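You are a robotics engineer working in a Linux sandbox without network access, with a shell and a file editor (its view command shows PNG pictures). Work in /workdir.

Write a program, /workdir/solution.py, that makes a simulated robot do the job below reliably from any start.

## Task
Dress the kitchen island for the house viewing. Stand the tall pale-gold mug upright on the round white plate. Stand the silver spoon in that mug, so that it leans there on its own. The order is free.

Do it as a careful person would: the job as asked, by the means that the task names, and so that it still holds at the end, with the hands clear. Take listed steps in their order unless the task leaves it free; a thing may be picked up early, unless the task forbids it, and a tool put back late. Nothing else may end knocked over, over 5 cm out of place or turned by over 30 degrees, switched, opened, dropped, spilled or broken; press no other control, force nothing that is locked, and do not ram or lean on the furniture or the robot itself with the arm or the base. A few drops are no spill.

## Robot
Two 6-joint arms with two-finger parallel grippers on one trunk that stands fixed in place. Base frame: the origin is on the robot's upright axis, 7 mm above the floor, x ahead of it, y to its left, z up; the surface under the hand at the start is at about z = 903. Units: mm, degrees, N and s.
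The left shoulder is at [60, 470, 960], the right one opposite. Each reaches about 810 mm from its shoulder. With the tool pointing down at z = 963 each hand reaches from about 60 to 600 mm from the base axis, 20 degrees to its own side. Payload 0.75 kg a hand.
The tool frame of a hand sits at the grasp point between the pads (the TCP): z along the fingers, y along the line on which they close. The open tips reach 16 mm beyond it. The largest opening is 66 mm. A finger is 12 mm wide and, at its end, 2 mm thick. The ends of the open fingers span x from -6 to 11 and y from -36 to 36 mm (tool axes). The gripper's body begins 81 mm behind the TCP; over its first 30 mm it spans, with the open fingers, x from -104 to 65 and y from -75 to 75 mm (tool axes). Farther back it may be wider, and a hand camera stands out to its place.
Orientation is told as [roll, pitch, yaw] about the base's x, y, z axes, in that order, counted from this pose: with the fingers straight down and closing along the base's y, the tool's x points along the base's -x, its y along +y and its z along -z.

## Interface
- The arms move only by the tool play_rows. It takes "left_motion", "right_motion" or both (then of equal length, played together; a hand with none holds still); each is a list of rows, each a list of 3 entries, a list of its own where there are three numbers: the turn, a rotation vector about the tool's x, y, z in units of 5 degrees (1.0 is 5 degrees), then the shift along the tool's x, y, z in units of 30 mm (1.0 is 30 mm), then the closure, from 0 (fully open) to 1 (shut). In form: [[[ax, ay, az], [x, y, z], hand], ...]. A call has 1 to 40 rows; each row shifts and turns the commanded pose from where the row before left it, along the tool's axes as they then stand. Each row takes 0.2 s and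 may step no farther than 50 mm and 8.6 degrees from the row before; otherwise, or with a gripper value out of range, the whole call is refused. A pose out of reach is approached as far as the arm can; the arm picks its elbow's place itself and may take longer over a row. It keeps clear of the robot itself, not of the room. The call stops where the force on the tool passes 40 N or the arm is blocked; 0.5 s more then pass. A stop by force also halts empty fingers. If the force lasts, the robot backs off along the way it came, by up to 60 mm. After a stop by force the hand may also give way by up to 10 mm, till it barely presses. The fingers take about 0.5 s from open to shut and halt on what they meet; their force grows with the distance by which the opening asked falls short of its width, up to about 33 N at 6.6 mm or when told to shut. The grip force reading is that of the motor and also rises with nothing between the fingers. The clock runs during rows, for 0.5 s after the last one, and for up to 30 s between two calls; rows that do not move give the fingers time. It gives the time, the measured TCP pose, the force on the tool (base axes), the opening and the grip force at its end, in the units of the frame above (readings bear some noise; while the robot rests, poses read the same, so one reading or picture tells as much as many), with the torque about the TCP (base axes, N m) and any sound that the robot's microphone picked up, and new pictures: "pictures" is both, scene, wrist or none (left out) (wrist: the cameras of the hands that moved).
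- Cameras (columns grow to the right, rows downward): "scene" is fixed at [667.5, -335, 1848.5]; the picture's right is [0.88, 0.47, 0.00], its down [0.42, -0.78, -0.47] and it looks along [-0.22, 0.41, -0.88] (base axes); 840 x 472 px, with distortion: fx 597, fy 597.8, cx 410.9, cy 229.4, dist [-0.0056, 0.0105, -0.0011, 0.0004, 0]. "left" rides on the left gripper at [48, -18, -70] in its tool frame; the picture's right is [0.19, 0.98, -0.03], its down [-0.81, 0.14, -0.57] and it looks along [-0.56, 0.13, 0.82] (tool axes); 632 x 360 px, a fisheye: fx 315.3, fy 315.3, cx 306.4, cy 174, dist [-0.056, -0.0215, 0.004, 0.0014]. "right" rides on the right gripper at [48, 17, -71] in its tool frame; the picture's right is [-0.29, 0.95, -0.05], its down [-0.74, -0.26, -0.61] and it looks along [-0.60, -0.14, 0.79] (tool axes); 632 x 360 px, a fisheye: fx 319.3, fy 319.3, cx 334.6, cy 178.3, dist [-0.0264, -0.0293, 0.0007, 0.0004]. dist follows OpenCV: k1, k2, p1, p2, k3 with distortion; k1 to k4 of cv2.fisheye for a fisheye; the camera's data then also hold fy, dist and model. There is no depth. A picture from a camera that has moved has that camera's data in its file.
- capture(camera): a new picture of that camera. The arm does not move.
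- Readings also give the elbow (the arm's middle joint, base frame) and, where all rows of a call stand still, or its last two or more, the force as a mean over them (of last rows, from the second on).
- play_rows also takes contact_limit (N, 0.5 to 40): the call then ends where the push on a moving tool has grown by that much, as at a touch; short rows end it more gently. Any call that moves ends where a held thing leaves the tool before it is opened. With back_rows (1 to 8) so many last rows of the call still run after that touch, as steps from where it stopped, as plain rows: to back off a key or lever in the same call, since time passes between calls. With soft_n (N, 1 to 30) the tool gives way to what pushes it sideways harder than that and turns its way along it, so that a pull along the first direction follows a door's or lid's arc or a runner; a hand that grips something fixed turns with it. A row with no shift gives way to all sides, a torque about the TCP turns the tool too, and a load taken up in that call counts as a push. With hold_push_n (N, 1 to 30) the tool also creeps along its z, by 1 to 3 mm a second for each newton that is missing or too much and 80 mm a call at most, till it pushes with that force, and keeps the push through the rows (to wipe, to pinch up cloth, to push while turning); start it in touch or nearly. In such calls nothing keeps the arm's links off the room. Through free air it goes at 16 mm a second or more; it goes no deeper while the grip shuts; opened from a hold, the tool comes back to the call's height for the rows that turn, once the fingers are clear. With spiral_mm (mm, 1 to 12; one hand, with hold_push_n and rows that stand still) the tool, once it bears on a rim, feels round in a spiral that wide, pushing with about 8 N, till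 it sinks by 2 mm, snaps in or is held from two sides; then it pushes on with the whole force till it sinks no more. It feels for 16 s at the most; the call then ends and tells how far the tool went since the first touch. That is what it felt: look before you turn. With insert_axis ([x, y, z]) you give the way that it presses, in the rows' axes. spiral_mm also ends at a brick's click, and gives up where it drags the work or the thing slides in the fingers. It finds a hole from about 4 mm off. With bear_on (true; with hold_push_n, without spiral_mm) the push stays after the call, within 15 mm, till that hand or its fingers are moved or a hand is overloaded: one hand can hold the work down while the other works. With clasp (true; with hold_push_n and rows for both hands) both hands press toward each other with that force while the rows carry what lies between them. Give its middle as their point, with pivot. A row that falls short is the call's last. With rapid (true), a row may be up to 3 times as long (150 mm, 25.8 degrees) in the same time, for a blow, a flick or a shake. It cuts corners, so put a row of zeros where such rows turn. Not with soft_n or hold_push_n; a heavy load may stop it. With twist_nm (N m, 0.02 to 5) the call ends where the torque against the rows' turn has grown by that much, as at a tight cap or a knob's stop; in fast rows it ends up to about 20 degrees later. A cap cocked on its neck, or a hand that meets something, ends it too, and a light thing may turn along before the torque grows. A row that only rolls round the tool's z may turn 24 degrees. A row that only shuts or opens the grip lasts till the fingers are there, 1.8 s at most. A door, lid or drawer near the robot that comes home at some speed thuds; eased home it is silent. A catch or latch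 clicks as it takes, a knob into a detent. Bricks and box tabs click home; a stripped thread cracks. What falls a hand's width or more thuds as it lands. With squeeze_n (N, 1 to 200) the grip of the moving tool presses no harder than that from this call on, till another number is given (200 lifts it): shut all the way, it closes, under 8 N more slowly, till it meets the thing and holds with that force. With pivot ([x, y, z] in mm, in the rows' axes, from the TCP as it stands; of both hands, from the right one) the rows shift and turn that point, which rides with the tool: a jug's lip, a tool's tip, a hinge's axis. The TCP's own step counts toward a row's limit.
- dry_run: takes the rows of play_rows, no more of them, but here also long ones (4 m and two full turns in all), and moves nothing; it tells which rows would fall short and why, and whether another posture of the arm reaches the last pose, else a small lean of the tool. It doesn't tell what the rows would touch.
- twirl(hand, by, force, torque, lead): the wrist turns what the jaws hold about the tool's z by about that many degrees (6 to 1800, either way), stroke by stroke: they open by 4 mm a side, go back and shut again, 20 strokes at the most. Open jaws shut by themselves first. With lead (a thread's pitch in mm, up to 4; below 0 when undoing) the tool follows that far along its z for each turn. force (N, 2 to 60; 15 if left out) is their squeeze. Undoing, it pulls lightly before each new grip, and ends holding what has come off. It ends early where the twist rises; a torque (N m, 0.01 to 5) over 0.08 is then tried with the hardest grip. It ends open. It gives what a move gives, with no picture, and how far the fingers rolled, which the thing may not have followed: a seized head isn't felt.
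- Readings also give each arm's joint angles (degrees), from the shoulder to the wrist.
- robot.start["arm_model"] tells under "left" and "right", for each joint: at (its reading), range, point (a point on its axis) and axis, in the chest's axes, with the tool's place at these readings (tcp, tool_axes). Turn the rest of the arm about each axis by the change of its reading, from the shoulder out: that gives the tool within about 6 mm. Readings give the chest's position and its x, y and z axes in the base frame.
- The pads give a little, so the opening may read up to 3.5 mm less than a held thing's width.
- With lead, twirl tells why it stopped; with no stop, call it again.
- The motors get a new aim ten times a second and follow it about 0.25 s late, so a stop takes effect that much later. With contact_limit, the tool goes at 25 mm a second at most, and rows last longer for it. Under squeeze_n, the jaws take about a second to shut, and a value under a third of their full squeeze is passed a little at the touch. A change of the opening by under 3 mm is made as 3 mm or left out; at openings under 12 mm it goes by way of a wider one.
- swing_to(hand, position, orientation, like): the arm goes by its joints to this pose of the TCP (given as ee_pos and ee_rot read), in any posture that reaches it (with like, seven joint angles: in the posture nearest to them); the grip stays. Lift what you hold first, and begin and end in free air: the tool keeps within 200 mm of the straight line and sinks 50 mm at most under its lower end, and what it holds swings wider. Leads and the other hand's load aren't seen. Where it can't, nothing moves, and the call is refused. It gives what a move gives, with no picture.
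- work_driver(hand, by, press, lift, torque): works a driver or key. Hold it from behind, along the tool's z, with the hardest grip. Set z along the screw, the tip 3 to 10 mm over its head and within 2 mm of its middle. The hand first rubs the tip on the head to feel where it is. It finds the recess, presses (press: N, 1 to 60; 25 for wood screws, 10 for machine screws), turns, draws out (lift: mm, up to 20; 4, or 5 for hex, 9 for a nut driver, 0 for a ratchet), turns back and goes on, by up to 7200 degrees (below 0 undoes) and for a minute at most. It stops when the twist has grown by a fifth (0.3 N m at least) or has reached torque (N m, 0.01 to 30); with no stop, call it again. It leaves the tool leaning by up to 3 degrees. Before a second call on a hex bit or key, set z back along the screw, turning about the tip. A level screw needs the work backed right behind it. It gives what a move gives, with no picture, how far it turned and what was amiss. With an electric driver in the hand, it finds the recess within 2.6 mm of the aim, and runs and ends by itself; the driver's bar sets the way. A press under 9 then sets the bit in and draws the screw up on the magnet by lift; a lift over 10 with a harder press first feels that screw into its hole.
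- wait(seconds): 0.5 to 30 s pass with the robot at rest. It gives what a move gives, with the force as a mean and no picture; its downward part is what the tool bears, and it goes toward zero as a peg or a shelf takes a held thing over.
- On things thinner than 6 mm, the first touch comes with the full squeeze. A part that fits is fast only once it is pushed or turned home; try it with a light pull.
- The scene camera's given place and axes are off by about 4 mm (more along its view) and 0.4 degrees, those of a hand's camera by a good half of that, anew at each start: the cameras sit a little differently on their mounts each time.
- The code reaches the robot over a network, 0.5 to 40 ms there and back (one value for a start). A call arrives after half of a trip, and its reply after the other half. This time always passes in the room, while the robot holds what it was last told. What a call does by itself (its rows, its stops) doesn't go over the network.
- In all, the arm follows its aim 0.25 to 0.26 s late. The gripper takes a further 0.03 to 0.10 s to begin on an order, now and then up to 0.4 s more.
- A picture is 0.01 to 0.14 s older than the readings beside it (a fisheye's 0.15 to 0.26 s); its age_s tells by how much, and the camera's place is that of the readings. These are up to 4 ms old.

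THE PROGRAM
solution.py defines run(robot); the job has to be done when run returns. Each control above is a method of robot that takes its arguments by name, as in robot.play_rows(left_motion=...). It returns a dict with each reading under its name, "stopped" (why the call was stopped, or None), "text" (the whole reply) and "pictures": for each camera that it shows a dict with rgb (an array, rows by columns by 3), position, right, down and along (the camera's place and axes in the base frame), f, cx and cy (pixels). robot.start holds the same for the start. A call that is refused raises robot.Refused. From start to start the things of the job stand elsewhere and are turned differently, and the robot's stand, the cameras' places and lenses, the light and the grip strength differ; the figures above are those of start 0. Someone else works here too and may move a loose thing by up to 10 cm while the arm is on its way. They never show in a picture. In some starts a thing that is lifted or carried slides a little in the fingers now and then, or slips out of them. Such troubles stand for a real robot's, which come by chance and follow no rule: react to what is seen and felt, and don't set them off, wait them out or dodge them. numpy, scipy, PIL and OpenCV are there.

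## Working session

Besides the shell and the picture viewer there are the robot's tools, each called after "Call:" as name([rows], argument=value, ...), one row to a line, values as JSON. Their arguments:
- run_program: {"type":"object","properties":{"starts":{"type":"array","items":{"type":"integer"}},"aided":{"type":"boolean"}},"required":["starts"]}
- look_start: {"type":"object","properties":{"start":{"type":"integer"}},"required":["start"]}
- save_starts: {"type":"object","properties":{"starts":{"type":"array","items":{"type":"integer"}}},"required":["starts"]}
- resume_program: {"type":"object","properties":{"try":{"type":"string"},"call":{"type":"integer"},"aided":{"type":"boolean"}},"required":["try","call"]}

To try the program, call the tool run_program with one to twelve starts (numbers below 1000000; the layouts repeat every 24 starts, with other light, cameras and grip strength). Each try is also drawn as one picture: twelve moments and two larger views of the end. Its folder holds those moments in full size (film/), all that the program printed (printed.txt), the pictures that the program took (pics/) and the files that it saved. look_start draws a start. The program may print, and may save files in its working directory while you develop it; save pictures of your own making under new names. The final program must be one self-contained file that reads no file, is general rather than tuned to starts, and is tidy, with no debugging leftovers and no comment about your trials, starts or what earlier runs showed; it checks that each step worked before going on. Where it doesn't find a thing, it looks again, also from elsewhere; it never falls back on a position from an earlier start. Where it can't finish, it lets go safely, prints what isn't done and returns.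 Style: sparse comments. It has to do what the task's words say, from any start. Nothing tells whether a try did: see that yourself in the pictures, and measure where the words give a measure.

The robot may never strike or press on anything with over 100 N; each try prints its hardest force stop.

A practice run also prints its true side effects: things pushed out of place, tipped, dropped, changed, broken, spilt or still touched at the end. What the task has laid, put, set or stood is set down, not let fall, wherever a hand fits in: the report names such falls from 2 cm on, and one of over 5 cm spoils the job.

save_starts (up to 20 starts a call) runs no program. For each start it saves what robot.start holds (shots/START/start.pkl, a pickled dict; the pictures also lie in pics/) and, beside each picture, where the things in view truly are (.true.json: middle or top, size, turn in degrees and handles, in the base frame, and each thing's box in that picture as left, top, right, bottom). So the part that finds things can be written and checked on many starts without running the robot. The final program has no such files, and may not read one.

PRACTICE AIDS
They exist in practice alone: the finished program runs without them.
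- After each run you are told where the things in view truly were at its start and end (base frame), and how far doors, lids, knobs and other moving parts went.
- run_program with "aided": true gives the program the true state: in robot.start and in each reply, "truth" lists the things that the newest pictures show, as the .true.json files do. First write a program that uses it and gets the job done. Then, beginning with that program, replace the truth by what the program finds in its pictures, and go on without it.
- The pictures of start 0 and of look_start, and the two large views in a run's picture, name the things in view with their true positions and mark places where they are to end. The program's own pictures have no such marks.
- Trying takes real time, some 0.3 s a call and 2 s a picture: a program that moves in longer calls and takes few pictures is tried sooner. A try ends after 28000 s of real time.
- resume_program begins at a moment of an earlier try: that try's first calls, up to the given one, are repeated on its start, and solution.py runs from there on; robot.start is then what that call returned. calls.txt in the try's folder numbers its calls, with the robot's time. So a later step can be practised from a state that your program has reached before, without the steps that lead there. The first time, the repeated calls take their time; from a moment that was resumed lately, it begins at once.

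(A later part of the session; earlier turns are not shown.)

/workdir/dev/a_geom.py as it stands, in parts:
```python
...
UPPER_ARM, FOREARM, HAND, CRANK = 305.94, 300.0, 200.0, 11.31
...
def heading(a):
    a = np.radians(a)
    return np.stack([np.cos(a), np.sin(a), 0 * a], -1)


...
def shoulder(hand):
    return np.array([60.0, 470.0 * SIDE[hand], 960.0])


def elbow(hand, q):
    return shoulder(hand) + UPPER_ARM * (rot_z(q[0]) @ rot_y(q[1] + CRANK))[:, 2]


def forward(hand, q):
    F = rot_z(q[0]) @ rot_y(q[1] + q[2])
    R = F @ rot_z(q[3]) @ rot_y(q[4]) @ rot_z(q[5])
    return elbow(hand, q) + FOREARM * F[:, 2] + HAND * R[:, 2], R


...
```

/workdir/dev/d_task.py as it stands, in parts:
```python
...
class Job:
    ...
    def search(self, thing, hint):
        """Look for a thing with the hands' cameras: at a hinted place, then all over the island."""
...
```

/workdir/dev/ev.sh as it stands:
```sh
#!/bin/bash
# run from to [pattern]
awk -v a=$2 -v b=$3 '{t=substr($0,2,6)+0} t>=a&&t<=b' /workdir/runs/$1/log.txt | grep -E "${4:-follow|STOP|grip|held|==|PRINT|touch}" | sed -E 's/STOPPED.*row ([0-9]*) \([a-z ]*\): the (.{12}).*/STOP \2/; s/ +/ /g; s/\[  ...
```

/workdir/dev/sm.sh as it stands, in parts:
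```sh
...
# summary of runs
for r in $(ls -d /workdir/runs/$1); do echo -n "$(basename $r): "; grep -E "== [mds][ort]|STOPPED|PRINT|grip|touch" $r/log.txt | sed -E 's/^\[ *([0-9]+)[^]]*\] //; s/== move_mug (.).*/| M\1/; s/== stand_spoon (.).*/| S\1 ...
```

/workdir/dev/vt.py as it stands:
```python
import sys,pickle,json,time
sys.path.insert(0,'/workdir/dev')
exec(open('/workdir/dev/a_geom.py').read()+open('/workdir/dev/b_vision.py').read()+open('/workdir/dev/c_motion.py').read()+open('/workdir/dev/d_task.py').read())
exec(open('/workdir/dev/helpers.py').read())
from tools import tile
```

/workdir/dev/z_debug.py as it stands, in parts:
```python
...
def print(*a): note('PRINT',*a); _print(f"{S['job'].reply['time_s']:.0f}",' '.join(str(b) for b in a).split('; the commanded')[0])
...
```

```bash
cd /workdir && cat > dev/t18.py <<'E'
import re,sys,glob,numpy as np
sys.path.insert(0,'.')
exec(open('dev/a_geom.py').read())
def arr(s): return np.array(s.replace('[',' ').replace(']',' ').split(),float)
for r in sorted(sum([glob.glob('runs/'+a) for a in sys.argv[1:]],[])):
    last={}; D={}
    for l in open(r+'/log.txt'):
        m=re.search(r'follow (\w+) \d+ (\[.*?\]) miss (\[.*?\]) (\[.*?\]) F (\[.*?\]) w ([\d.]+) q (\[.*?\])',l)
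        if not m: continue
        h=m[1]; F=arr(m[5]); q=arr(m[7])+.5*np.sign(arr(m[7])); w=float(m[6])
        p,R=forward(h,q); W=p-HAND*R[:,2]; ax=heading(q[0]+90)
        t2=np.cross(W-shoulder(h),F)@ax/1000; t3=np.cross(W-elbow(h,q),F)@ax/1000
        if q[2]<85: D.setdefault((h,w<14),[]).append((t2,t3))
    print(r[5:],' | '.join(f"{h[0]}{'L' if k else 'u'} n{len(v)} t2 {np.min(v,0)[0]:.1f}..{np.max(v,0)[0]:.1f} t3 {np.min(v,0)[1]:.1f}..{np.max(v,0)[1]:.1f}" for (h,k),v in sorted(D.items()) if len(v)>3))
E
python3 dev/t18.py '04[35]*'
```

```text
043_start100 lu n10 t2 -2.5..2.2 t3 -1.8..2.4 | lL n15 t2 -1.7..6.1 t3 -2.3..3.1 | ru n15 t2 -8.3..4.7 t3 -6.0..2.5 | rL n9 t2 -3.9..4.3 t3 0.4..2.8
043_start101 lL n9 t2 -2.9..-0.7 t3 -2.3..3.4 | ru n21 t2 -6.4..4.7 t3 -5.6..2.1 | rL n23 t2 -3.8..8.6 t3 -1.5..3.5
043_start102 lu n10 t2 -2.3..4.2 t3 -2.0..1.6 | lL n13 t2 -2.4..6.8 t3 -2.3..4.0 | ru n17 t2 -9.1..5.2 t3 -6.3..1.8 | rL n8 t2 -4.2..5.0 t3 -1.1..2.5
043_start104 lu n12 t2 -2.8..-0.9 t3 -1.0..2.3 | lL n8 t2 -2.7..-0.6 t3 -1.6..3.2 | ru n101 t2 -8.4..5.9 t3 -6.1..2.8 | rL n46 t2 -5.3..9.7 t3 -2.5..3.5
043_start105 lu n10 t2 -2.9..5.1 t3 -1.0..2.5 | lL n13 t2 -3.9..7.2 t3 -4.0..4.0 | ru n17 t2 -7.6..5.2 t3 -6.1..2.4 | rL n22 t2 -3.3..9.0 t3 -1.7..3.9
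043_start96 lL n13 t2 -1.4..9.6 t3 -1.1..2.9 | ru n15 t2 -7.8..4.4 t3 -6.1..1.9 | rL n10 t2 -3.3..4.7 t3 -0.4..3.1
043_start97 lu n4 t2 -2.6..-1.5 t3 0.3..2.4 | lL n9 t2 -2.4..7.4 t3 -2.0..2.8 | ru n13 t2 -13.3..5.2 t3 -6.7..1.9 | rL n7 t2 -4.2..4.9 t3 -0.3..2.7
043_start98 lu n18 t2 -7.3..4.0 t3 -5.6..2.8 | lL n29 t2 -4.4..6.6 t3 -4.6..4.2 | ru n19 t2 -7.9..4.4 t3 -6.4..2.5 | rL n23 t2 -2.8..7.1 t3 -1.7..3.6
045_start104 lu n6 t2 -2.5..-1.8 t3 1.0..2.1 | lL n13 t2 -4.2..5.6 t3 -2.4..3.2 | ru n9 t2 -3.9..4.6 t3 -2.0..2.0 | rL n22 t2 -3.8..7.9 t3 -1.3..3.6
045_start106 lu n6 t2 -2.0..-1.1 t3 0.3..1.9 | lL n10 t2 -4.0..3.8 t3 -3.2..3.0 | ru n17 t2 -8.1..4.8 t3 -5.8..2.5 | rL n26 t2 -3.4..8.1 t3 -2.2..3.7
045_start107 lu n6 t2 -2.0..-1.5 t3 -0.0..2.4 | lL n21 t2 -3.5..5.8 t3 -3.0..3.6 | ru n57 t2 -4.0..4.7 t3 -1.5..2.3 | rL n88 t2 -9.9..10.1 t3 -4.1..4.3
045_start108 lL n11 t2 -2.1..5.6 t3 -2.5..3.3 | ru n13 t2 -7.1..4.5 t3 -6.1..2.1 | rL n9 t2 -3.4..3.8 t3 -2.1..2.8
045_start109 lu n21 t2 -5.2..4.2 t3 -5.3..2.3 | lL n25 t2 -2.3..6.8 t3 -2.0..3.5
045_start110 ru n10 t2 -2.7..4.8 t3 -1.9..2.4 | rL n25 t2 -4.1..7.9 t3 -1.8..3.8
045_start111 lu n5 t2 -2.9..3.9 t3 -1.3..1.4 | lL n11 t2 -2.9..2.0 t3 -3.2..2.8 | ru n13 t2 -8.2..4.7 t3 -5.3..2.4 | rL n11 t2 -4.2..4.5 t3 -1.2..2.4
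045_start112 ru n10 t2 -5.7..5.0 t3 -0.8..2.3 | rL n39 t2 -3.6..15.8 t3 -3.1..6.0
```

```bash
cd /workdir && for r in runs/03[6-9]* runs/04[0-24]*; do echo $r; cut -c1-200 $r/printed.txt | head -8; done 2>&1 | tail -60
```

```text
761 Setback: the mug is not where it was
832 Setback: the mug is not where it was
896 Setback: the mug is not where it was
runs/038_start3
1347 0 0 q 0.00 0.00 lag 0.00 0.00 F -25 -2 
1348 -1 -0.3 q 0.03 -0.50 lag 1.03 -0.20 F -9 -2 
1349 -2 -0.6 q -0.04 -0.67 lag 1.96 -0.07 F -5 -6 
1350 -3 -0.9 q -0.30 -1.25 lag 2.70 -0.35 F 12 -4 
1351 -4 -1.2 q -1.54 -1.35 lag 2.46 -0.15 F 15 -2 
1352 -5 -1.5 q -2.24 -2.04 lag 2.76 -0.54 F 0 -8 
1352 -6 -1.8 q -3.40 -1.92 lag 2.60 -0.12 F 2 -7 
1353 -7 -2.1 q -4.41 -2.16 lag 2.59 -0.06 F 1 -7 
runs/039_start21
96 53 c5s0e2F27 c3s3e14F9FAIL c4s3e5F1FAIL c1s0e3F26 c3s3e16F-1FAIL c3s3e7F-10FAIL c3s3e11F-8FAIL c3s3e42F-2FAIL [1.7 0.3 3.  0.5]
142 45 c3s3e15F-5FAIL c3s3e8F-5FAIL c3s3e13F-12FAIL c4s3e18F-10FAIL c3s3e4F6FAIL c3s3e20F-2FAIL c3s3e10F-8FAIL c3s3e43F-9FAIL [1.7 0.3 3.  0.5]
CRASH Strain('stopped in row 3 (left hand): the force on the tool passed its limit at 40 N (the readings are from after the stop); the commanded pose is now the measured one') [('steer', 'self.play(or
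t 145.2 calls 74 views 6
runs/039_start3
119 53 c9s3e2F5FAIL c3s3e13F3FAIL c3s3e10F1FAIL c3s3e12F-26FAIL c3s3e20F3FAIL c3s3e26F-0FAIL c3s3e18F-5FAIL c3s3e56F-11FAIL [1.6 0.9 2.7 0.8]
161 45 c3s3e44F11FAIL c3s0e2F-1 c3s3e3F-14FAIL c1s0e1F5 c3s3e14F8FAIL c3s3e5F9FAIL c3s3e13F10FAIL c3s3e44F10FAIL [-0.3  0.1  1.8  0.4]
CRASH Strain('stopped in row 7 (left hand): the force on the tool passed its limit at 40 N (the readings are from after the stop); the commanded pose is now the measured one') [('steer', 'self.play(or
t 167.1 calls 77 views 6
runs/040_start21
87 53 False s0e1F-13 s0e4F35 s0e2F-33 s0e1F5 s0e2F30 s0e3F-33 s0e1F32 [0.3 1.3 1.  1.7] 38
228 53 True s0e3F-3 s1e1F0 s0e2F-17 s0e3F11 s0e5F-2 s0e2F5 s3e34F1X [-0.9  1.2  0.4  1.7] 141
269 45 False s0e3F-37 s3e21F-24X s0e4F22 s3e4F-6X s3e25F-18X s0e1F-28 s3e39F-21X [-0.3  0.5  1.4  0.2] 41
323 45 True s3e24F-12X s3e29F-9X s3e41F-8X s3e30F-9X s3e44F-4X s1e1F30 s3e36F0X [0.1 0.6 2.2 0.3] 54
t 330.3 calls 97 views 6
runs/040_start3
176 53 False s0e19F-0X s3e20F11X s3e62F11X s3e51F11X s3e55F8X s3e41F8X s3e58F8X [-0.5  2.9  0.5  3. ] 99
234 53 True s3e53F11X s3e51F9X s3e63F8X s3e44F7X s3e60F9X s3e43F8X s3e58F15X [-0.5  2.9  0.5  3. ] 58
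436 45 False s3e98F26X s5e71F7X s1e178F11X s0e151F30X s0e160F22X s1e151F-5X s2e2F-12 [-0.7 -0.2 -1.   0.3] 202
878 45 True s0e156F5X s0e68F-33X s0e155F30X s3e162F14X s0e152F26X s0e156F22X s0e2F-2 [-1.6  2.  -2.   1. ] 442
t 952.5 calls 202 views 7
runs/041_start21
51 48 s0e4F-32 s0e3F30 s0e2F-33 s0e5F10 s0e2F29 [ 0.  -0.4  0.2 -0.2] 36
99 43 s0e2F-35 s0e2F37 s0e2F-36 s3e6F-4X s0e1F-27 [-0.9  0.6 -1.2  0.4] 48
140 38 s0e2F-24 s3e11F-7X s0e0F-11 s3e1F-22X s3e37F-14X [-0.8  0.5 -1.1  0.2] 40
203 48 s0e4F-31 s0e5F34 s0e2F-32 s0e2F31 s0e3F29 [ 0.8 -0.2  0.9 -0.1] 36
244 43 s0e2F-34 s0e2F36 s0e1F-35 s0e1F39 s0e1F29 [0.5 0.2 0.6 0.2] 41
284 38 s0e2F-36 s3e25F-9X s0e2F-8 s3e3F-12X s3e33F-0X [-0.6 -0.  -0.  -0.3] 40
t 284.0 calls 66 views 0
runs/041_start3
54 48 s0e4F-29 s0e3F17 s0e3F-30 s0e1F31 s0e3F26 [ 0.4 -0.4  0.2 -0.8] 36
96 43 s0e3F-17 s0e2F34 s0e3F-29 s0e1F35 s0e2F4 [ 0.7 -1.1  0.5 -1.2] 42
143 38 s0e3F-33 s0e3F22 s0e3F-33 s0e1F28 s0e4F28 [ 1.5 -1.3  0.8 -2.4] 47
202 48 s0e4F-32 s0e3F-2 s0e1F-34 s0e3F14 s0e3F30 [-0.1 -0.3  0.2  0.3] 42
244 43 s0e3F-35 s0e2F36 s0e1F-36 s0e2F22 s0e3F31 [-0.   0.1 -0.   0.3] 43
286 38 s0e3F-37 s3e7F-4X s0e2F9 s1e2F19 s3e38F-3X [-1.2 -0.1 -0.5  0.8] 42
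t 286.1 calls 59 views 0
runs/042_start3
564 Done.
t 564.1 calls 137 views 31
runs/044_start3
2.0 [341.5, 711.5, 1095.8] None []
3.8 [493.4, 710.3, 1099.4] None ['left hand out of reach, approached as far as the arm can: row 6 (row 6: joint 5 at its end (1 is at the shoulder); short by 23.0 mm and 0.0 degrees)']
4.5 [493.8, 709.9, 1099.1] None ['left hand out of reach, approached as far as the arm can: row 1 (row 1: joint 5 at its end (1 is at the shoulder); short by 29.0 mm and 0.0 degrees)']
6.6 [290.1, 710.4, 1097.3] None []
7.7 [199.2, 709.2, 1102.5] None []
t 7.7 calls 7 views 0
```

```bash
cd /workdir && cat dev/t5.py; time OMP_NUM_THREADS=1 python3 dev/t5.py 2>&1 | cut -c1-260
```

```text
from vt import *
class Fake(Job):
    def __init__(s,t):
        s.belief=Belief(); s.belief.x[:22]=t; s.spoon_in=False; s.spoon_lies=True; s.out=[]
        places=np.array([place_of(s.x,th) for th in (MUG,PLATE,SPOON)]); s.ground=places.min(0)-[70,80],places.max(0)+[0,80]
    def take_arm(s,h): return h
    def move_mug(s,h,goal):
        m,hold=mug_grasp(h,s.x)
        s.out.append(f'{h[0]}:mug{np.int_(goal[1:4])}({m:.0f},{carry_leeway(h,s.x,goal,hold):.0f})e{[int(inverse(h,*hover_pose(y,hold))[2]) for y in (s.x,goal)]}'); s.belief.x=goal
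    def stand_spoon(s,h):
        m,skew,pitch=spoon_grasp(h,s.x); r=first_ample(erecting_routes(h,s.x,compose(spoon_frame(s.x),pinch_pose(0,180+skew,pitch)),pitch))
        s.out.append(f'{h[0]}:spoon{np.int_((m,skew,pitch))}{np.int_([r[0],r[2]-outward(h,s.x[1:3]),r[3]])}e{[int(min(inverse(h,*p)[2] for p in P)) for P in (r[1][0],dipping_route(s.x,pinch_pose(0,180,pitch),r[2],r[3]))]}'); s.spoon_in=True; s.spoon_lies=False; s.low=r[0]
    def drag(s,th,h,hold,end):
        s.belief=s.belief.put(th,compose(end,inverted(hold)),1,1,1); s.out.append(f'{h[0]}:drag{NAMES[th]}{np.int_(s.x[th:th+3])}')
def lying(b,place,phi,side):
    R=rot_z(phi)@rot_y(84.7)@rot_z(63*side); s=b.x[MUG+SIZE]/100
    return b.put(MUG,(np.r_[place,b.x[TABLE]+36.5*s]+s*R@(GRIP[MUG]-76*UP),R),1,1,1).x
def go(n,kind=None,seed=None):
    j=Fake(truth(json.load(open(f'shots/{n}/pics/000_scene.true.json'))['things'])); t0=time.time(); j.low=9; ok=False
    if kind:
        g=np.random.default_rng(seed); th={'m':MUG,'f':MUG,'F':MUG,'s':SPOON,'S':SPOON,'p':PLATE}[kind]; x0=j.x.copy()
        while 1:
            a=g.uniform(0,360); x=x0.copy(); x[th:th+2]+=g.uniform(55,200 if kind=='S' else 100)*heading(a)[:2]; x[th+2]+=g.uniform(-1,1)*(180 if kind=='S' else 15)
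            if kind in 'fF':
                phi=a+g.normal(0,15 if kind=='f' else 500); x=lying(j.belief,x[1:3]+90*heading(phi)[:2],phi,np.sign(np.cos(np.radians(phi))) if kind=='f' else g.choice([-1,1]))
            F={t:footprint(x,t)[:,:2] for t in (MUG,PLATE,SPOON)}
            if F[th][:,0].mean()>385 and min(cKDTree(F[t]).query(F[th])[0].min() for t in F if t!=th)>12 and min(off_plate(x,F[t].mean(0)) for t in (MUG,SPOON))>105: break
        j.belief.x=x; j.out.append(f'{NAMES[th]}{np.int_(F[th].mean(0))}{int(wrap(phi if kind in "fF" else x[th+2]))}/{int(bearing(frame_of(x,th)[1][:,0]))}')
    try:
        for i in range(9):
            if j.spoon_in and on_plate(j.x): ok=True; break
            j.next_step()
    except Setback as e: j.out.append('IMPASSE')
    if kind is None or not ok or j.low<-2 or time.time()-t0>25: print(n,*j.out,round(time.time()-t0,1),flush=True)
    return ok
if __name__=='__main__':
  if len(sys.argv)>1:
    from multiprocessing import Pool
    for k in sys.argv[2]: print(k,np.mean(Pool(2).starmap(go,[(i%24,k,i) for i in range(int(sys.argv[1]))],1)))
  else:
    for n in range(24): go(n)
0 l:mug[469 189  91](10,15)e[125, 123] r:spoon[ 16   0 112][10 15 29]e[65, 54] l:mug[704  94  83](13,8)e[123, 55] 1.6
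1 r:spoon[ 18   0 112][ 5 15 29]e[70, 42] l:mug[678  77  92](16,9)e[116, 57] 0.6
2 l:mug[515  12 110](13,12)e[66, 63] r:mug[ 709 -213  102](10,8)e[60, 66] r:spoon[ 18   0 112][12 14 10]e[71, 59] 0.4
3 l:mug[543 -58  89](20,8)e[109, 55] r:spoon[ 29   0 112][  8 -15  10]e[95, 77] 0.0
4 l:mug[462 181  97](13,18)e[123, 119] r:spoon[  9   0 118][  9 -15  29]e[49, 54] l:mug[699 104  89](16,9)e[119, 56] 2.8
5 l:mug[492 -69  85](18,12)e[103, 64] r:mug[ 690 -100  109](9,6)e[57, 49] r:spoon[ 21   0 112][ 12 -15  19]e[77, 57] 3.1
6 l:mug[465 203  91](11,14)e[124, 125] r:spoon[ 16   0 112][ 8 14 29]e[66, 49] l:mug[651  78  91](12,13)e[125, 66] 0.8
7 r:spoon[ 19   0 112][  8 -15  29]e[73, 51] l:mug[660  70  93](16,11)e[117, 61] 0.2
8 l:mug[451 140 136](24,16)e[100, 81] r:mug[674 -76 112](7,7)e[53, 51] r:spoon[ 26   0 112][ 12 -15  19]e[87, 58] 3.5
9 l:mug[429 -17  90](17,23)e[113, 87] r:mug[663 -58 114](6,6)e[51, 49] r:spoon[ 23   0 112][ 11 -15  19]e[81, 56] 3.3
10 l:mug[493  20 105](20,17)e[100, 74] r:mug[684 -83 113](7,6)e[53, 51] r:spoon[ 22   0 112][ 11 -15  19]e[78, 55] 2.9
11 l:mug[519  72 129](17,9)e[104, 57] r:mug[ 687 -128  105](10,8)e[60, 55] r:spoon[ 23   0 112][ 10 -15  10]e[82, 53] 1.2
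12 l:mug[598  -5  88](17,10)e[111, 59] r:spoon[ 23   0 112][  8 -15  10]e[81, 55] 0.0
13 l:mug[690 448  79](15,8)e[117, 82] l:spoon[10  0 96][ 11 -30  10]e[54, 78] 0.0
14 l:mug[636 -32  73](16,3)e[114, 43] r:spoon[ 25   0 112][ 13 -15  19]e[85, 59] 0.1
15 l:mug[618   3  86](16,9)e[99, 56] r:spoon[ 15   0 112][  9 -15  19]e[64, 55] 0.1
16 l:mug[618  -4  84](15,9)e[106, 55] r:spoon[ 23   0 112][ 11 -15  19]e[80, 56] 0.1
17 l:mug[443 -12  94](24,21)e[90, 82] r:mug[ 696 -119  110](8,7)e[54, 53] r:spoon[ 19   0 112][ 11 -15  19]e[72, 57] 2.7
18 l:mug[505   0 106](24,13)e[89, 65] r:mug[ 678 -226   98](9,9)e[56, 70] r:spoon[ 27   0 112][ 11 -15  10]e[89, 73] 0.4
19 l:mug[490  92 133](19,11)e[109, 65] r:mug[ 657 -130  109](9,9)e[61, 68] r:spoon[ 26   0 112][ 12 -15  10]e[88, 59] 0.3
20 l:mug[425 136 136](25,13)e[96, 83] r:mug[672 -92 112](9,8)e[56, 55] r:spoon[ 24   0 112][ 12 -15  19]e[84, 60] 1.8
21 l:mug[480  45 112](26,19)e[95, 78] r:mug[ 662 -141  104](8,9)e[55, 66] r:spoon[ 26   0 112][ 10 -15  10]e[88, 64] 0.1
22 l:mug[535  78  94](14,23)e[118, 91] r:spoon[ 10   0 118][10 15 19]e[51, 54] 0.1
23 l:mug[578  -5  96](22,10)e[103, 59] r:spoon[  8   0 118][  8 -15  10]e[46, 53] 0.0
real	0m26.664s
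user	0m26.562s
sys	0m0.048s
```

```bash
cd /workdir && cat > dev/t19.py <<'E'
import re,sys,glob,numpy as np
exec(open('dev/a_geom.py').read())
def arr(s): return np.array(s.replace('[',' ').replace(']',' ').split(),float)
for r in sorted(sum([glob.glob('runs/'+a) for a in sys.argv[1:]],[])):
    out=[]; step=''
    try: L=open(r+'/log.txt').readlines()
    except: continue
    for l in L:
        if '== ' in l: step=l.split('== ')[1][:4]
        m=re.search(r'follow (\w+) .* q (\[.*?\])',l)
        if m: h,q=m[1],arr(m[2])
        m=re.search(r'grip \w+ 0 ([\d.]+)',l)
        if m and step=='move': out.append(f"{h[0]} p{np.degrees(np.arcsin(-forward(h,q+.5*np.sign(q))[1][2,2])):.0f} q3={q[2]:.0f} w{m[1]}")
        if 'touch' in l and step=='move': out[-1]+=f">{q[2]:.0f}"
    if out: print(r[5:],' | '.join(out))
E
python3 dev/t19.py '04[35]*' '03[0-7]*'| cut -c1-200
```

```text
035_start21 l p31 q3=71 w5.6>56 | l p20 q3=110 w9.6>76 | r p30 q3=51 w10.0 | r p21 q3=62 w9.8>67 | r p23 q3=89 w9.8>82
037_start3 l p21 q3=123 w4.7>80 | l p44 q3=112 w6.2>72 | r p41 q3=43 w9.8 | l p25 q3=88 w10.1
043_start100 l p30 q3=72 w5.3>95 | l p19 q3=122 w9.5>58
043_start101 l p19 q3=106 w9.4>75 | r p16 q3=63 w9.0>56
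043_start102 l p14 q3=67 w6.7>94 | l p24 q3=120 w9.4>111 | l p23 q3=111 w9.5>62
043_start104 l p19 q3=102 w9.2>75 | r p11 q3=60 w9.0>56
043_start105 l p16 q3=77 w7.0>84 | l p26 q3=115 w10.1>95 | r p14 q3=52 w10.1>54
043_start96 l p21 q3=137 w10.2>133 | l p21 q3=133 w10.2>68
043_start97 l p24 q3=119 w9.4>109 | l p24 q3=109 w9.4>64
043_start98 l p28 q3=76 w5.5>63 | l p25 q3=92 w9.6>64 | r p22 q3=61 w9.6>59
045_start104 l p21 q3=77 w9.2>73 | r p13 q3=62 w9.0>59
045_start106 l p21 q3=101 w9.0>68 | r p14 q3=63 w9.0>55
045_start107 l p21 q3=109 w9.4>81 | r p21 q3=59 w9.4 | r p19 q3=48 w5.4 | r p28 q3=50 w5.0 | r p39 q3=60 w5.4 | r p33 q3=47 w5.4 | r p31 q3=62 w5.8 | r p32 q3=65 w5.8 | r p31 q3=62 w5.4 | r p20 q3=52 
045_start108 l p24 q3=115 w9.2>67
045_start109 l p22 q3=122 w10.0 | l p18 q3=89 w7.0>56
045_start110 l p22 q3=119 w9.7>99 | r p11 q3=49 w9.7>53
045_start111 l p20 q3=104 w9.4>58
045_start112 l p23 q3=110 w10.3 | r p13 q3=60 w10.3 | r p27 q3=90 w5.3>65 | r p24 q3=100 w10.3>77
```

```bash
cd /workdir && cat > dev/t20.py <<'E'
import re,sys,glob,numpy as np
def arr(s): return np.array(s.replace('[',' ').replace(']',' ').split(),float)
for r in sorted(sum([glob.glob('runs/'+a) for a in sys.argv[1:]],[])):
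    out=[]; step=''; st=0
    for l in open(r+'/log.txt'):
        if '== ' in l: step=l.split('== ')[1][:4]; st=0
        if step!='move': continue
        g=re.search(r'grip \w+ ([\d.]+) ',l); mm=re.search(r'mug(\[.*?\])',l)
        if g:
            if float(g[1])==0: st=1
            elif st: st=3; m0=arr(mm[1]) if mm else 0
        m=re.search(r'follow (\w+) .* miss (\[.*?\]) .* q (\[.*?\])',l)
        if m:
            if st==1: out.append(f"{m[1][0]}{arr(m[3])[2]:.0f} lift{arr(m[2])[2]:.0f}"); st=2
            if st==3: out[-1]+=f" out{q[2]:.0f}:{arr(m[2])[2]:+.0f} d{np.linalg.norm(arr(mm[1])-m0) if mm else -1:.0f}"; st=0
            q=arr(m[3])
    if out: print(r[5:],' | '.join(out))
E
python3 dev/t20.py '04[35]*' | cut -c1-260
```

```text
043_start100 l68 lift-5 out95:+8 d0 | l119 lift-6 out58:+6 d0
043_start101 l103 lift-12 out75:-6 d0 | r61 lift-5 out56:-3 d0
043_start102 l64 lift-10 out94:-6 d9 | l117 lift-6 out111:-4 d0 | l108 lift-8 out62:+1 d0
043_start104 l99 lift-10 out75:-7 d0 | r57 lift-1 out56:+3 d0
043_start105 l75 lift-10 out84:-4 d0 | l111 lift-8 out95:-5 d0 | r48 lift-3 out54:+8 d0
043_start96 l133 lift-8 out133:-1 d0 | l129 lift-1 out68:+11 d0
043_start97 l116 lift-1 out109:+6 d0 | l106 lift-4 out64:+5 d0
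043_start98 l72 lift-8 out63:+4 d0 | l89 lift-8 out64:+0 d0 | r56 lift-12 out59:+3 d0
045_start104 l74 lift-17 out73:-4 d0 | r59 lift-2 out59:+10 d0
045_start106 l98 lift-4 out68:-5 d0 | r59 lift4 out55:+14 d0
045_start107 l106 lift-4 out81:-5 d0 | r54 lift-2 out54:+17 d0 | r44 lift-14 out48:+19 d14 | r44 lift-4 | r54 lift10 out49:+17 d0 | r42 lift10 out45:+23 d1 | r59 lift5 out56:+19 d0 | r63 lift-0 out54:-81 d0 | r58 lift-2 out41:-86 d0 | r49 lift2 out61:+15 d0 | 
045_start108 l112 lift-10 out67:-6 d0
045_start109 l118 lift-7 out122:-3 d0 | l86 lift-6 out56:+5 d0
045_start110 l116 lift-13 out99:-6 d0 | r44 lift-9 out53:+5 d0
045_start111 l101 lift-11 out58:-7 d0
045_start112 l106 lift-14 out56:+12 d44 | r55 lift-19 out59:+19 d184 | r86 lift1 out65:+13 d0 | r97 lift2 out77:+6 d0
```

```bash
cd /workdir && dev/ev.sh 045_start107 575 609 | cut -c1-170; echo; dev/ev.sh 045_start107 660 751 | cut -c1-170; echo; dev/ev.sh 045_start107 1265 1345 | cut -c1-190
```

```text
[575 #170] grip right 0 5 33 mug[529 90 934] y-8 t83 z864
[580 #171] r [529 21 1013] miss [-1 -0 10] [0 -1 0] F [0 1 -12] w 5 q [46 36 54 0 37 109] mug[521 84 978] y-5 t77 z901
[583 #172] r [529 21 1013] miss [0 1 -10] [-0 0 0] F [-13 -12 -4] w 5 q [46 39 53 0 38 109] mug[521 85 956] y-6 t76 z877
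[586 #173] r [529 21 1013] miss [-0 -2 2] [-0 0 -0] F [23 25 0] w 5 q [46 37 54 0 38 110] mug[521 82 969] y-6 t76 z891
[589 #174] r [512 25 1047] miss [2 -0 1] [0 0 -0] F [0 0 -12] w 5 q [48 35 52 -1 42 88] mug[505 73 987] y6 t63 z907
[593 #175] r [495 32 1075] miss [-0 -0 1] [0 -0 0] F [9 10 -6] w 5 q [50 34 49 -2 46 65] mug[492 62 1004] y22 t47 z925
[593 #176] STOP held thing l
[597 #177] grip right 31 31 0 mug[547 25 933] y33 t85 z866
[608 #179] r [431 -30 1161] miss [-2 -4 16] [1 -1 -0] F [13 16 7] w 31 q [51 11 66 -3 48 58] mug[547 25 933] y33 t85 z866
[608 #179] PRINT Setback: stopped in row 4 (right hand): the held thing left the tool; the commanded pose is now the measured one
[608 #179] == survey

[665 #195] r [579 -26 1017] miss [-3 0 9] [0 -1 0] F [-3 -0 -8] w 4 q [30 46 42 48 56 35] mug[557 29 972] y16 t74 z895
[667 #196] r [579 -26 1017] miss [0 1 -12] [-0 0 0] F [-29 -16 -7] w 4 q [30 49 40 48 56 36] mug[559 29 949] y16 t74 z871
[670 #197] r [579 -26 1017] miss [-0 -1 11] [0 -0 -0] F [31 18 -2] w 4 q [30 47 40 47 56 37] mug[560 27 973] y16 t74 z896
[673 #198] r [579 -26 1017] miss [0 -1 -6] [-0 0 -0] F [-23 -13 -6] w 4 q [30 47 42 48 55 35] mug[561 27 955] y16 t74 z877
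[682 #199] r [554 -9 1059] miss [-0 -2 6] [0 0 -0] F [-22 -15 -12] w 4 q [33 46 32 38 63 23] mug[544 30 996] y26 t58 z918
[683 #200] r [554 -9 1059] miss [1 0 -2] [-0 0 0] F [-24 -16 -10] w 4 q [33 47 31 38 63 23] mug[545 33 987] y27 t58 z908
[687 #201] r [528 7 1087] miss [-1 -5 -33] [-2 5 -0] F [1 -1 1] w 4 q [37 46 30 31 67 8] mug[526 35 975] y37 t45 z894
[689 #202] r [528 7 1087] miss [-5 -4 -32] [-3 3 0] F [-18 -17 -3] w 4 q [38 46 30 30 68 7] mug[525 36 976] y38 t44 z893
[691 #203] r [528 7 1087] miss [-3 -4 -33] [-2 4 0] F [-9 -12 2] w 4 q [37 46 30 30 68 7] mug[525 36 976] y38 t45 z893
[692 #204] r [528 7 1087] miss [-4 -4 -33] [-2 4 0] F [4 -1 14] w 4 q [37 47 29 30 69 7] mug[525 36 976] y38 t45 z893
[709 #207] STOP force on the
[735 #210] r [581 -26 978] miss [-4 11 3] [1 0 0] F [3 2 9] w 4 q [31 49 45 52 51 31] mug[555 47 935] y17 t82 z863
[737 #211] grip right 31 31 0 mug[554 48 933] y18 t85 z866
[750 #213] r [558 -113 1023] miss [-4 1 22] [1 -2 0] F [17 8 -2] w 31 q [23 29 68 57 55 19] mug[553 48 933] y17 t85 z866
[750 #213] PRINT Setback: the right hand does not get to its place
[750 #213] == survey

[1267 #352] r [557 29 977] miss [0 -0 0] [-0 -0 -0] F [-11 -10 1] w 31 q [35 49 52 73 42 10] mug[551 92 933] y15 t85 z866
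[1269 #353] grip right 0 5 33 mug[551 92 934] y14 t84 z864
[1274 #354] r [557 29 1017] miss [-1 -0 2] [-0 -0 0] F [0 2 -12] w 5 q [35 47 49 67 44 17] mug[551 87 968] y12 t77 z893
[1280 #355] r [518 15 1057] miss [1 -2 1] [-0 0 -0] F [1 0 -13] w 5 q [35 43 43 50 59 11] mug[517 56 993] y23 t58 z912
[1285 #356] r [481 1 1084] miss [1 0 3] [0 -0 -0] F [16 12 -2] w 4 q [38 41 35 36 73 1] mug[489 33 1014] y40 t39 z930
[1290 #357] r [444 -13 1092] miss [-2 -0 2] [-0 0 0] F [-4 -4 -12] w 4 q [43 34 39 23 79 -15] mug[463 7 1018] y58 t19 z932
[1302 #359] r [406 -27 1078] miss [-0 2 -2] [-0 0 -0] F [20 21 4] w 4 q [50 26 54 8 74 -31] mug[446 -9 1005] y74 t2 z930
[1302 #361] held mug [438 -30 71 94 38 -0 -2] true [441 -25 74 94 930 2 0] hold [-74 30 51] [2 0 -6]
[1308 #362] r [415 -25 1078] miss [0 3 -10] [-0 0 0] F [-10 -10 -7] w 4 q [50 28 51 6 75 -25] mug[453 -12 995] y69 t1 z921
[1311 #363] r [415 -25 1078] miss [-0 -0 8] [0 -0 -0] F [2 3 -11] w 4 q [50 27 50 6 75 -24] mug[453 -15 1014] y68 t1 z940
[1313 #364] r [415 -25 1078] miss [0 -0 -6] [-0 0 -0] F [-3 -4 -1] w 4 q [49 28 50 6 76 -24] mug[452 -17 998] y68 t2 z923
[1315 #365] r [415 -25 1078] miss [-1 -1 -1] [-0 0 0] F [15 17 1] w 4 q [50 27 51 6 75 -24] mug[451 -17 1003] y68 t1 z930
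[1315 #367] held mug [442 -32 67 94 28 0 0] true [444 -33 68 94 930 1 0] hold [-76 28 59] [-0 -0 -2]
[1320 #368] r [414 -27 1070] miss [-0 0 2] [0 -0 0] F [19 24 6] w 4 q [50 26 55 4 72 -21] mug[453 -18 999] y65 t1 z925
[1322 #369] r [414 -27 1066] miss [-0 0 0] [0 0 -0] F [19 22 5] w 4 q [50 26 56 4 71 -21] mug[452 -19 992] y65 t0 z919
[1323 #370] r [414 -27 1062] miss [-0 -0 -0] [0 0 -0] F [18 23 5] w 4 q [50 25 57 4 70 -21] mug[452 -20 988] y64 t0 z914
[1325 #371] r [414 -27 1058] miss [-0 -0 1] [0 0 -0] F [14 18 3] w 4 q [50 25 58 4 69 -21] mug[452 -19 985] y64 t0 z912
[1326 #372] r [414 -27 1054] miss [0 0 -0] [-0 0 -0] F [18 22 4] w 4 q [50 25 59 4 68 -21] mug[453 -19 979] y64 t0 z906
[1327 #373] r [414 -27 1050] miss [-0 -0 2] [0 -0 -0] F [16 20 4] w 4 q [50 25 60 4 67 -21] mug[453 -20 978] y64 t0 z905
[1329 #374] r [414 -27 1046] miss [-0 0 6] [0 -0 -0] F [8 7 9] w 4 q [50 25 61 5 67 -21] mug[452 -19 978] y64 t0 z905
[1329 #374] touch None 4.3
[1331 #375] grip right 31 31 0 mug[452 -19 978] y64 t0 z905
[1336 #376] r [388 -76 1145] miss [-2 -1 14] [1 -1 -0] F [-0 0 -8] w 31 q [49 14 56 5 80 -21] mug[452 -19 978] y64 t0 z905
[1336 #376] == survey
[1344 #377] l [270 690 1150.] miss [-7 -10 17] [3 -1 -0] F [0 0 -10] w 65 q [47 -18 89 -3 95 22]
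```

```bash
cd /workdir && grep -h -B7 "TEXT.*reach" runs/045_start107/log.txt runs/043_start96/log.txt | grep -E "follow|TEXT|==" | cut -c1-260; grep -h -A12 "PRINT.*reach" runs/045_start107/log.txt | grep follow | cut -c1-200;  grep -h -A3 "1416.7 #394. == move" runs/045_start107/log.txt | cut -c1-200
```

```text
[1382.2 #385] follow right 38 [ 270. -690. 1150.] miss [-7.1 -5.8 -1.3] [ 1.3 -0.8  0.1] F [ 6.5 -8.2  5.1] w 65.9 q [-52 -14  88   6  97 -25]
[1382.2 #385] == move_mug left [444.9 -34.1 109.3  93.6   0. ]
[1382.2 #386] TEXT left hand out of reach, approached as far as the arm can: row 10 (row 10: joint 5 at its end (1 is at the shoulder); short by 4.0 mm and 1.0 degrees)
[ 337.8 #104] == move_mug left [684.2  94.7  86.9 100.3   6.5]
[ 337.8 #105] TEXT left hand out of reach, approached as far as the arm can: row 11 (row 11: the arm can't take that pose from this posture; short by 10.0 mm and 2.0 degrees)
[1392.5 #387] follow left 33 [ 270.  690. 1150.] miss [  2.    2.6 -12.4] [-3.3 -2.1 -1. ] F [ 0.2 -0.7  4.9] w 65.9 q [ 51 -13  90  -8  95  26]
[1403.1 #391] follow right 38 [ 331.  -107.5 1129.7] miss [-7.   4.8  2. ] [-0.3 -1.  -0.3] F [-1.8 -2.7  1.3] w 65.9 q [55  5 71 -3 82  6]
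[1416.7 #394] == move_mug left [444.9 -34.1 109.3  93.3   0. ]
[1428.5 #396] follow left 52 [328.3  70.8 994. ] miss [-3.7  3.3 -6.4] [ 0.9  1.5 -0. ] F [ 1.3 -1.3  5.6] w 65.9 q [ -72    6  120   95   42 -120]
[1436.7 #397] follow right 37 [ 223.5 -201.7 1151.8] miss [-5.5  0.5 12.1] [ 1.1 -1.9 -0.3] F [5.3 8.4 7.9] w 65.9 q [ 65 -26 101 -10  74  17]
[1436.7 #398] view 88 left expect mug[452 -19 978] y64 t0 z905 spoon[ 513 -222  914] y84 t0 z905 plate[ 687 -128  916] y-88 t0 z905
```

```bash
cd /workdir && dev/ev.sh 045_start107 1336 1393 "follow|==|TEXT" | cut -c1-200;  dev/ev.sh 043_start96 315 360 "follow|==|TEXT" | cut -c1-200
```

```text
[1336 #376] r [388 -76 1145] miss [-2 -1 14] [1 -1 -0] F [-0 0 -8] w 31 q [49 14 56 5 80 -21] mug[452 -19 978] y64 t0 z905
[1336 #376] == survey
[1344 #377] l [270 690 1150.] miss [-7 -10 17] [3 -1 -0] F [0 0 -10] w 65 q [47 -18 89 -3 95 22]
[1358 #379] r [270 -690 1150.] miss [-4 -8 -10] [2 0 -0] F [6 -7 4] w 65 q [-51 -12 88 5 97 -25]
[1368 #382] r [331 -107 1130] miss [-3 8 6] [0 -1 -0] F [-0 1 5] w 65 q [55 6 69 -3 82 6]
[1382 #385] r [270 -690 1150.] miss [-7 -5 -1] [1 -0 0] F [6 -8 5] w 65 q [-52 -14 88 6 97 -25]
[1382 #385] == move_mug left [444 -34 109 93 0]
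[1382 #386] TEXT left hand out of reach, approached as far as the arm can: row 10 (row 10: joint 5 at its end (1 is at the shoulder); short by 4 mm and 1 degrees)
[1385 #386] == survey
[1392 #387] l [270 690 1150.] miss [2 2 -12] [-3 -2 -1] F [0 -0 4] w 65 q [51 -13 90 -8 95 26]
[329 #101] r [270 -690 1150.] miss [5 0 3] [0 -1 0] F [9 -10 7] w 65 q [-49 -13 87 5 96 -23]
[337 #103] l [265 262 1119] miss [1 -1 -4] [1 -0 0] F [0 3 0] w 66 q [-49 -30 112 6 69 -10]
[337 #104] == move_mug left [684 94 86 100 6]
[337 #105] TEXT left hand out of reach, approached as far as the arm can: row 11 (row 11: the arm can't take that pose from this posture; short by 10 mm and 2 degrees)
[344 #105] == survey
[354 #107] l [270 690 1150.] miss [-3 0 -0] [-0 -1 0] F [-4 -8 -9] w 66 q [50 -15 89 -5 96 24]
```

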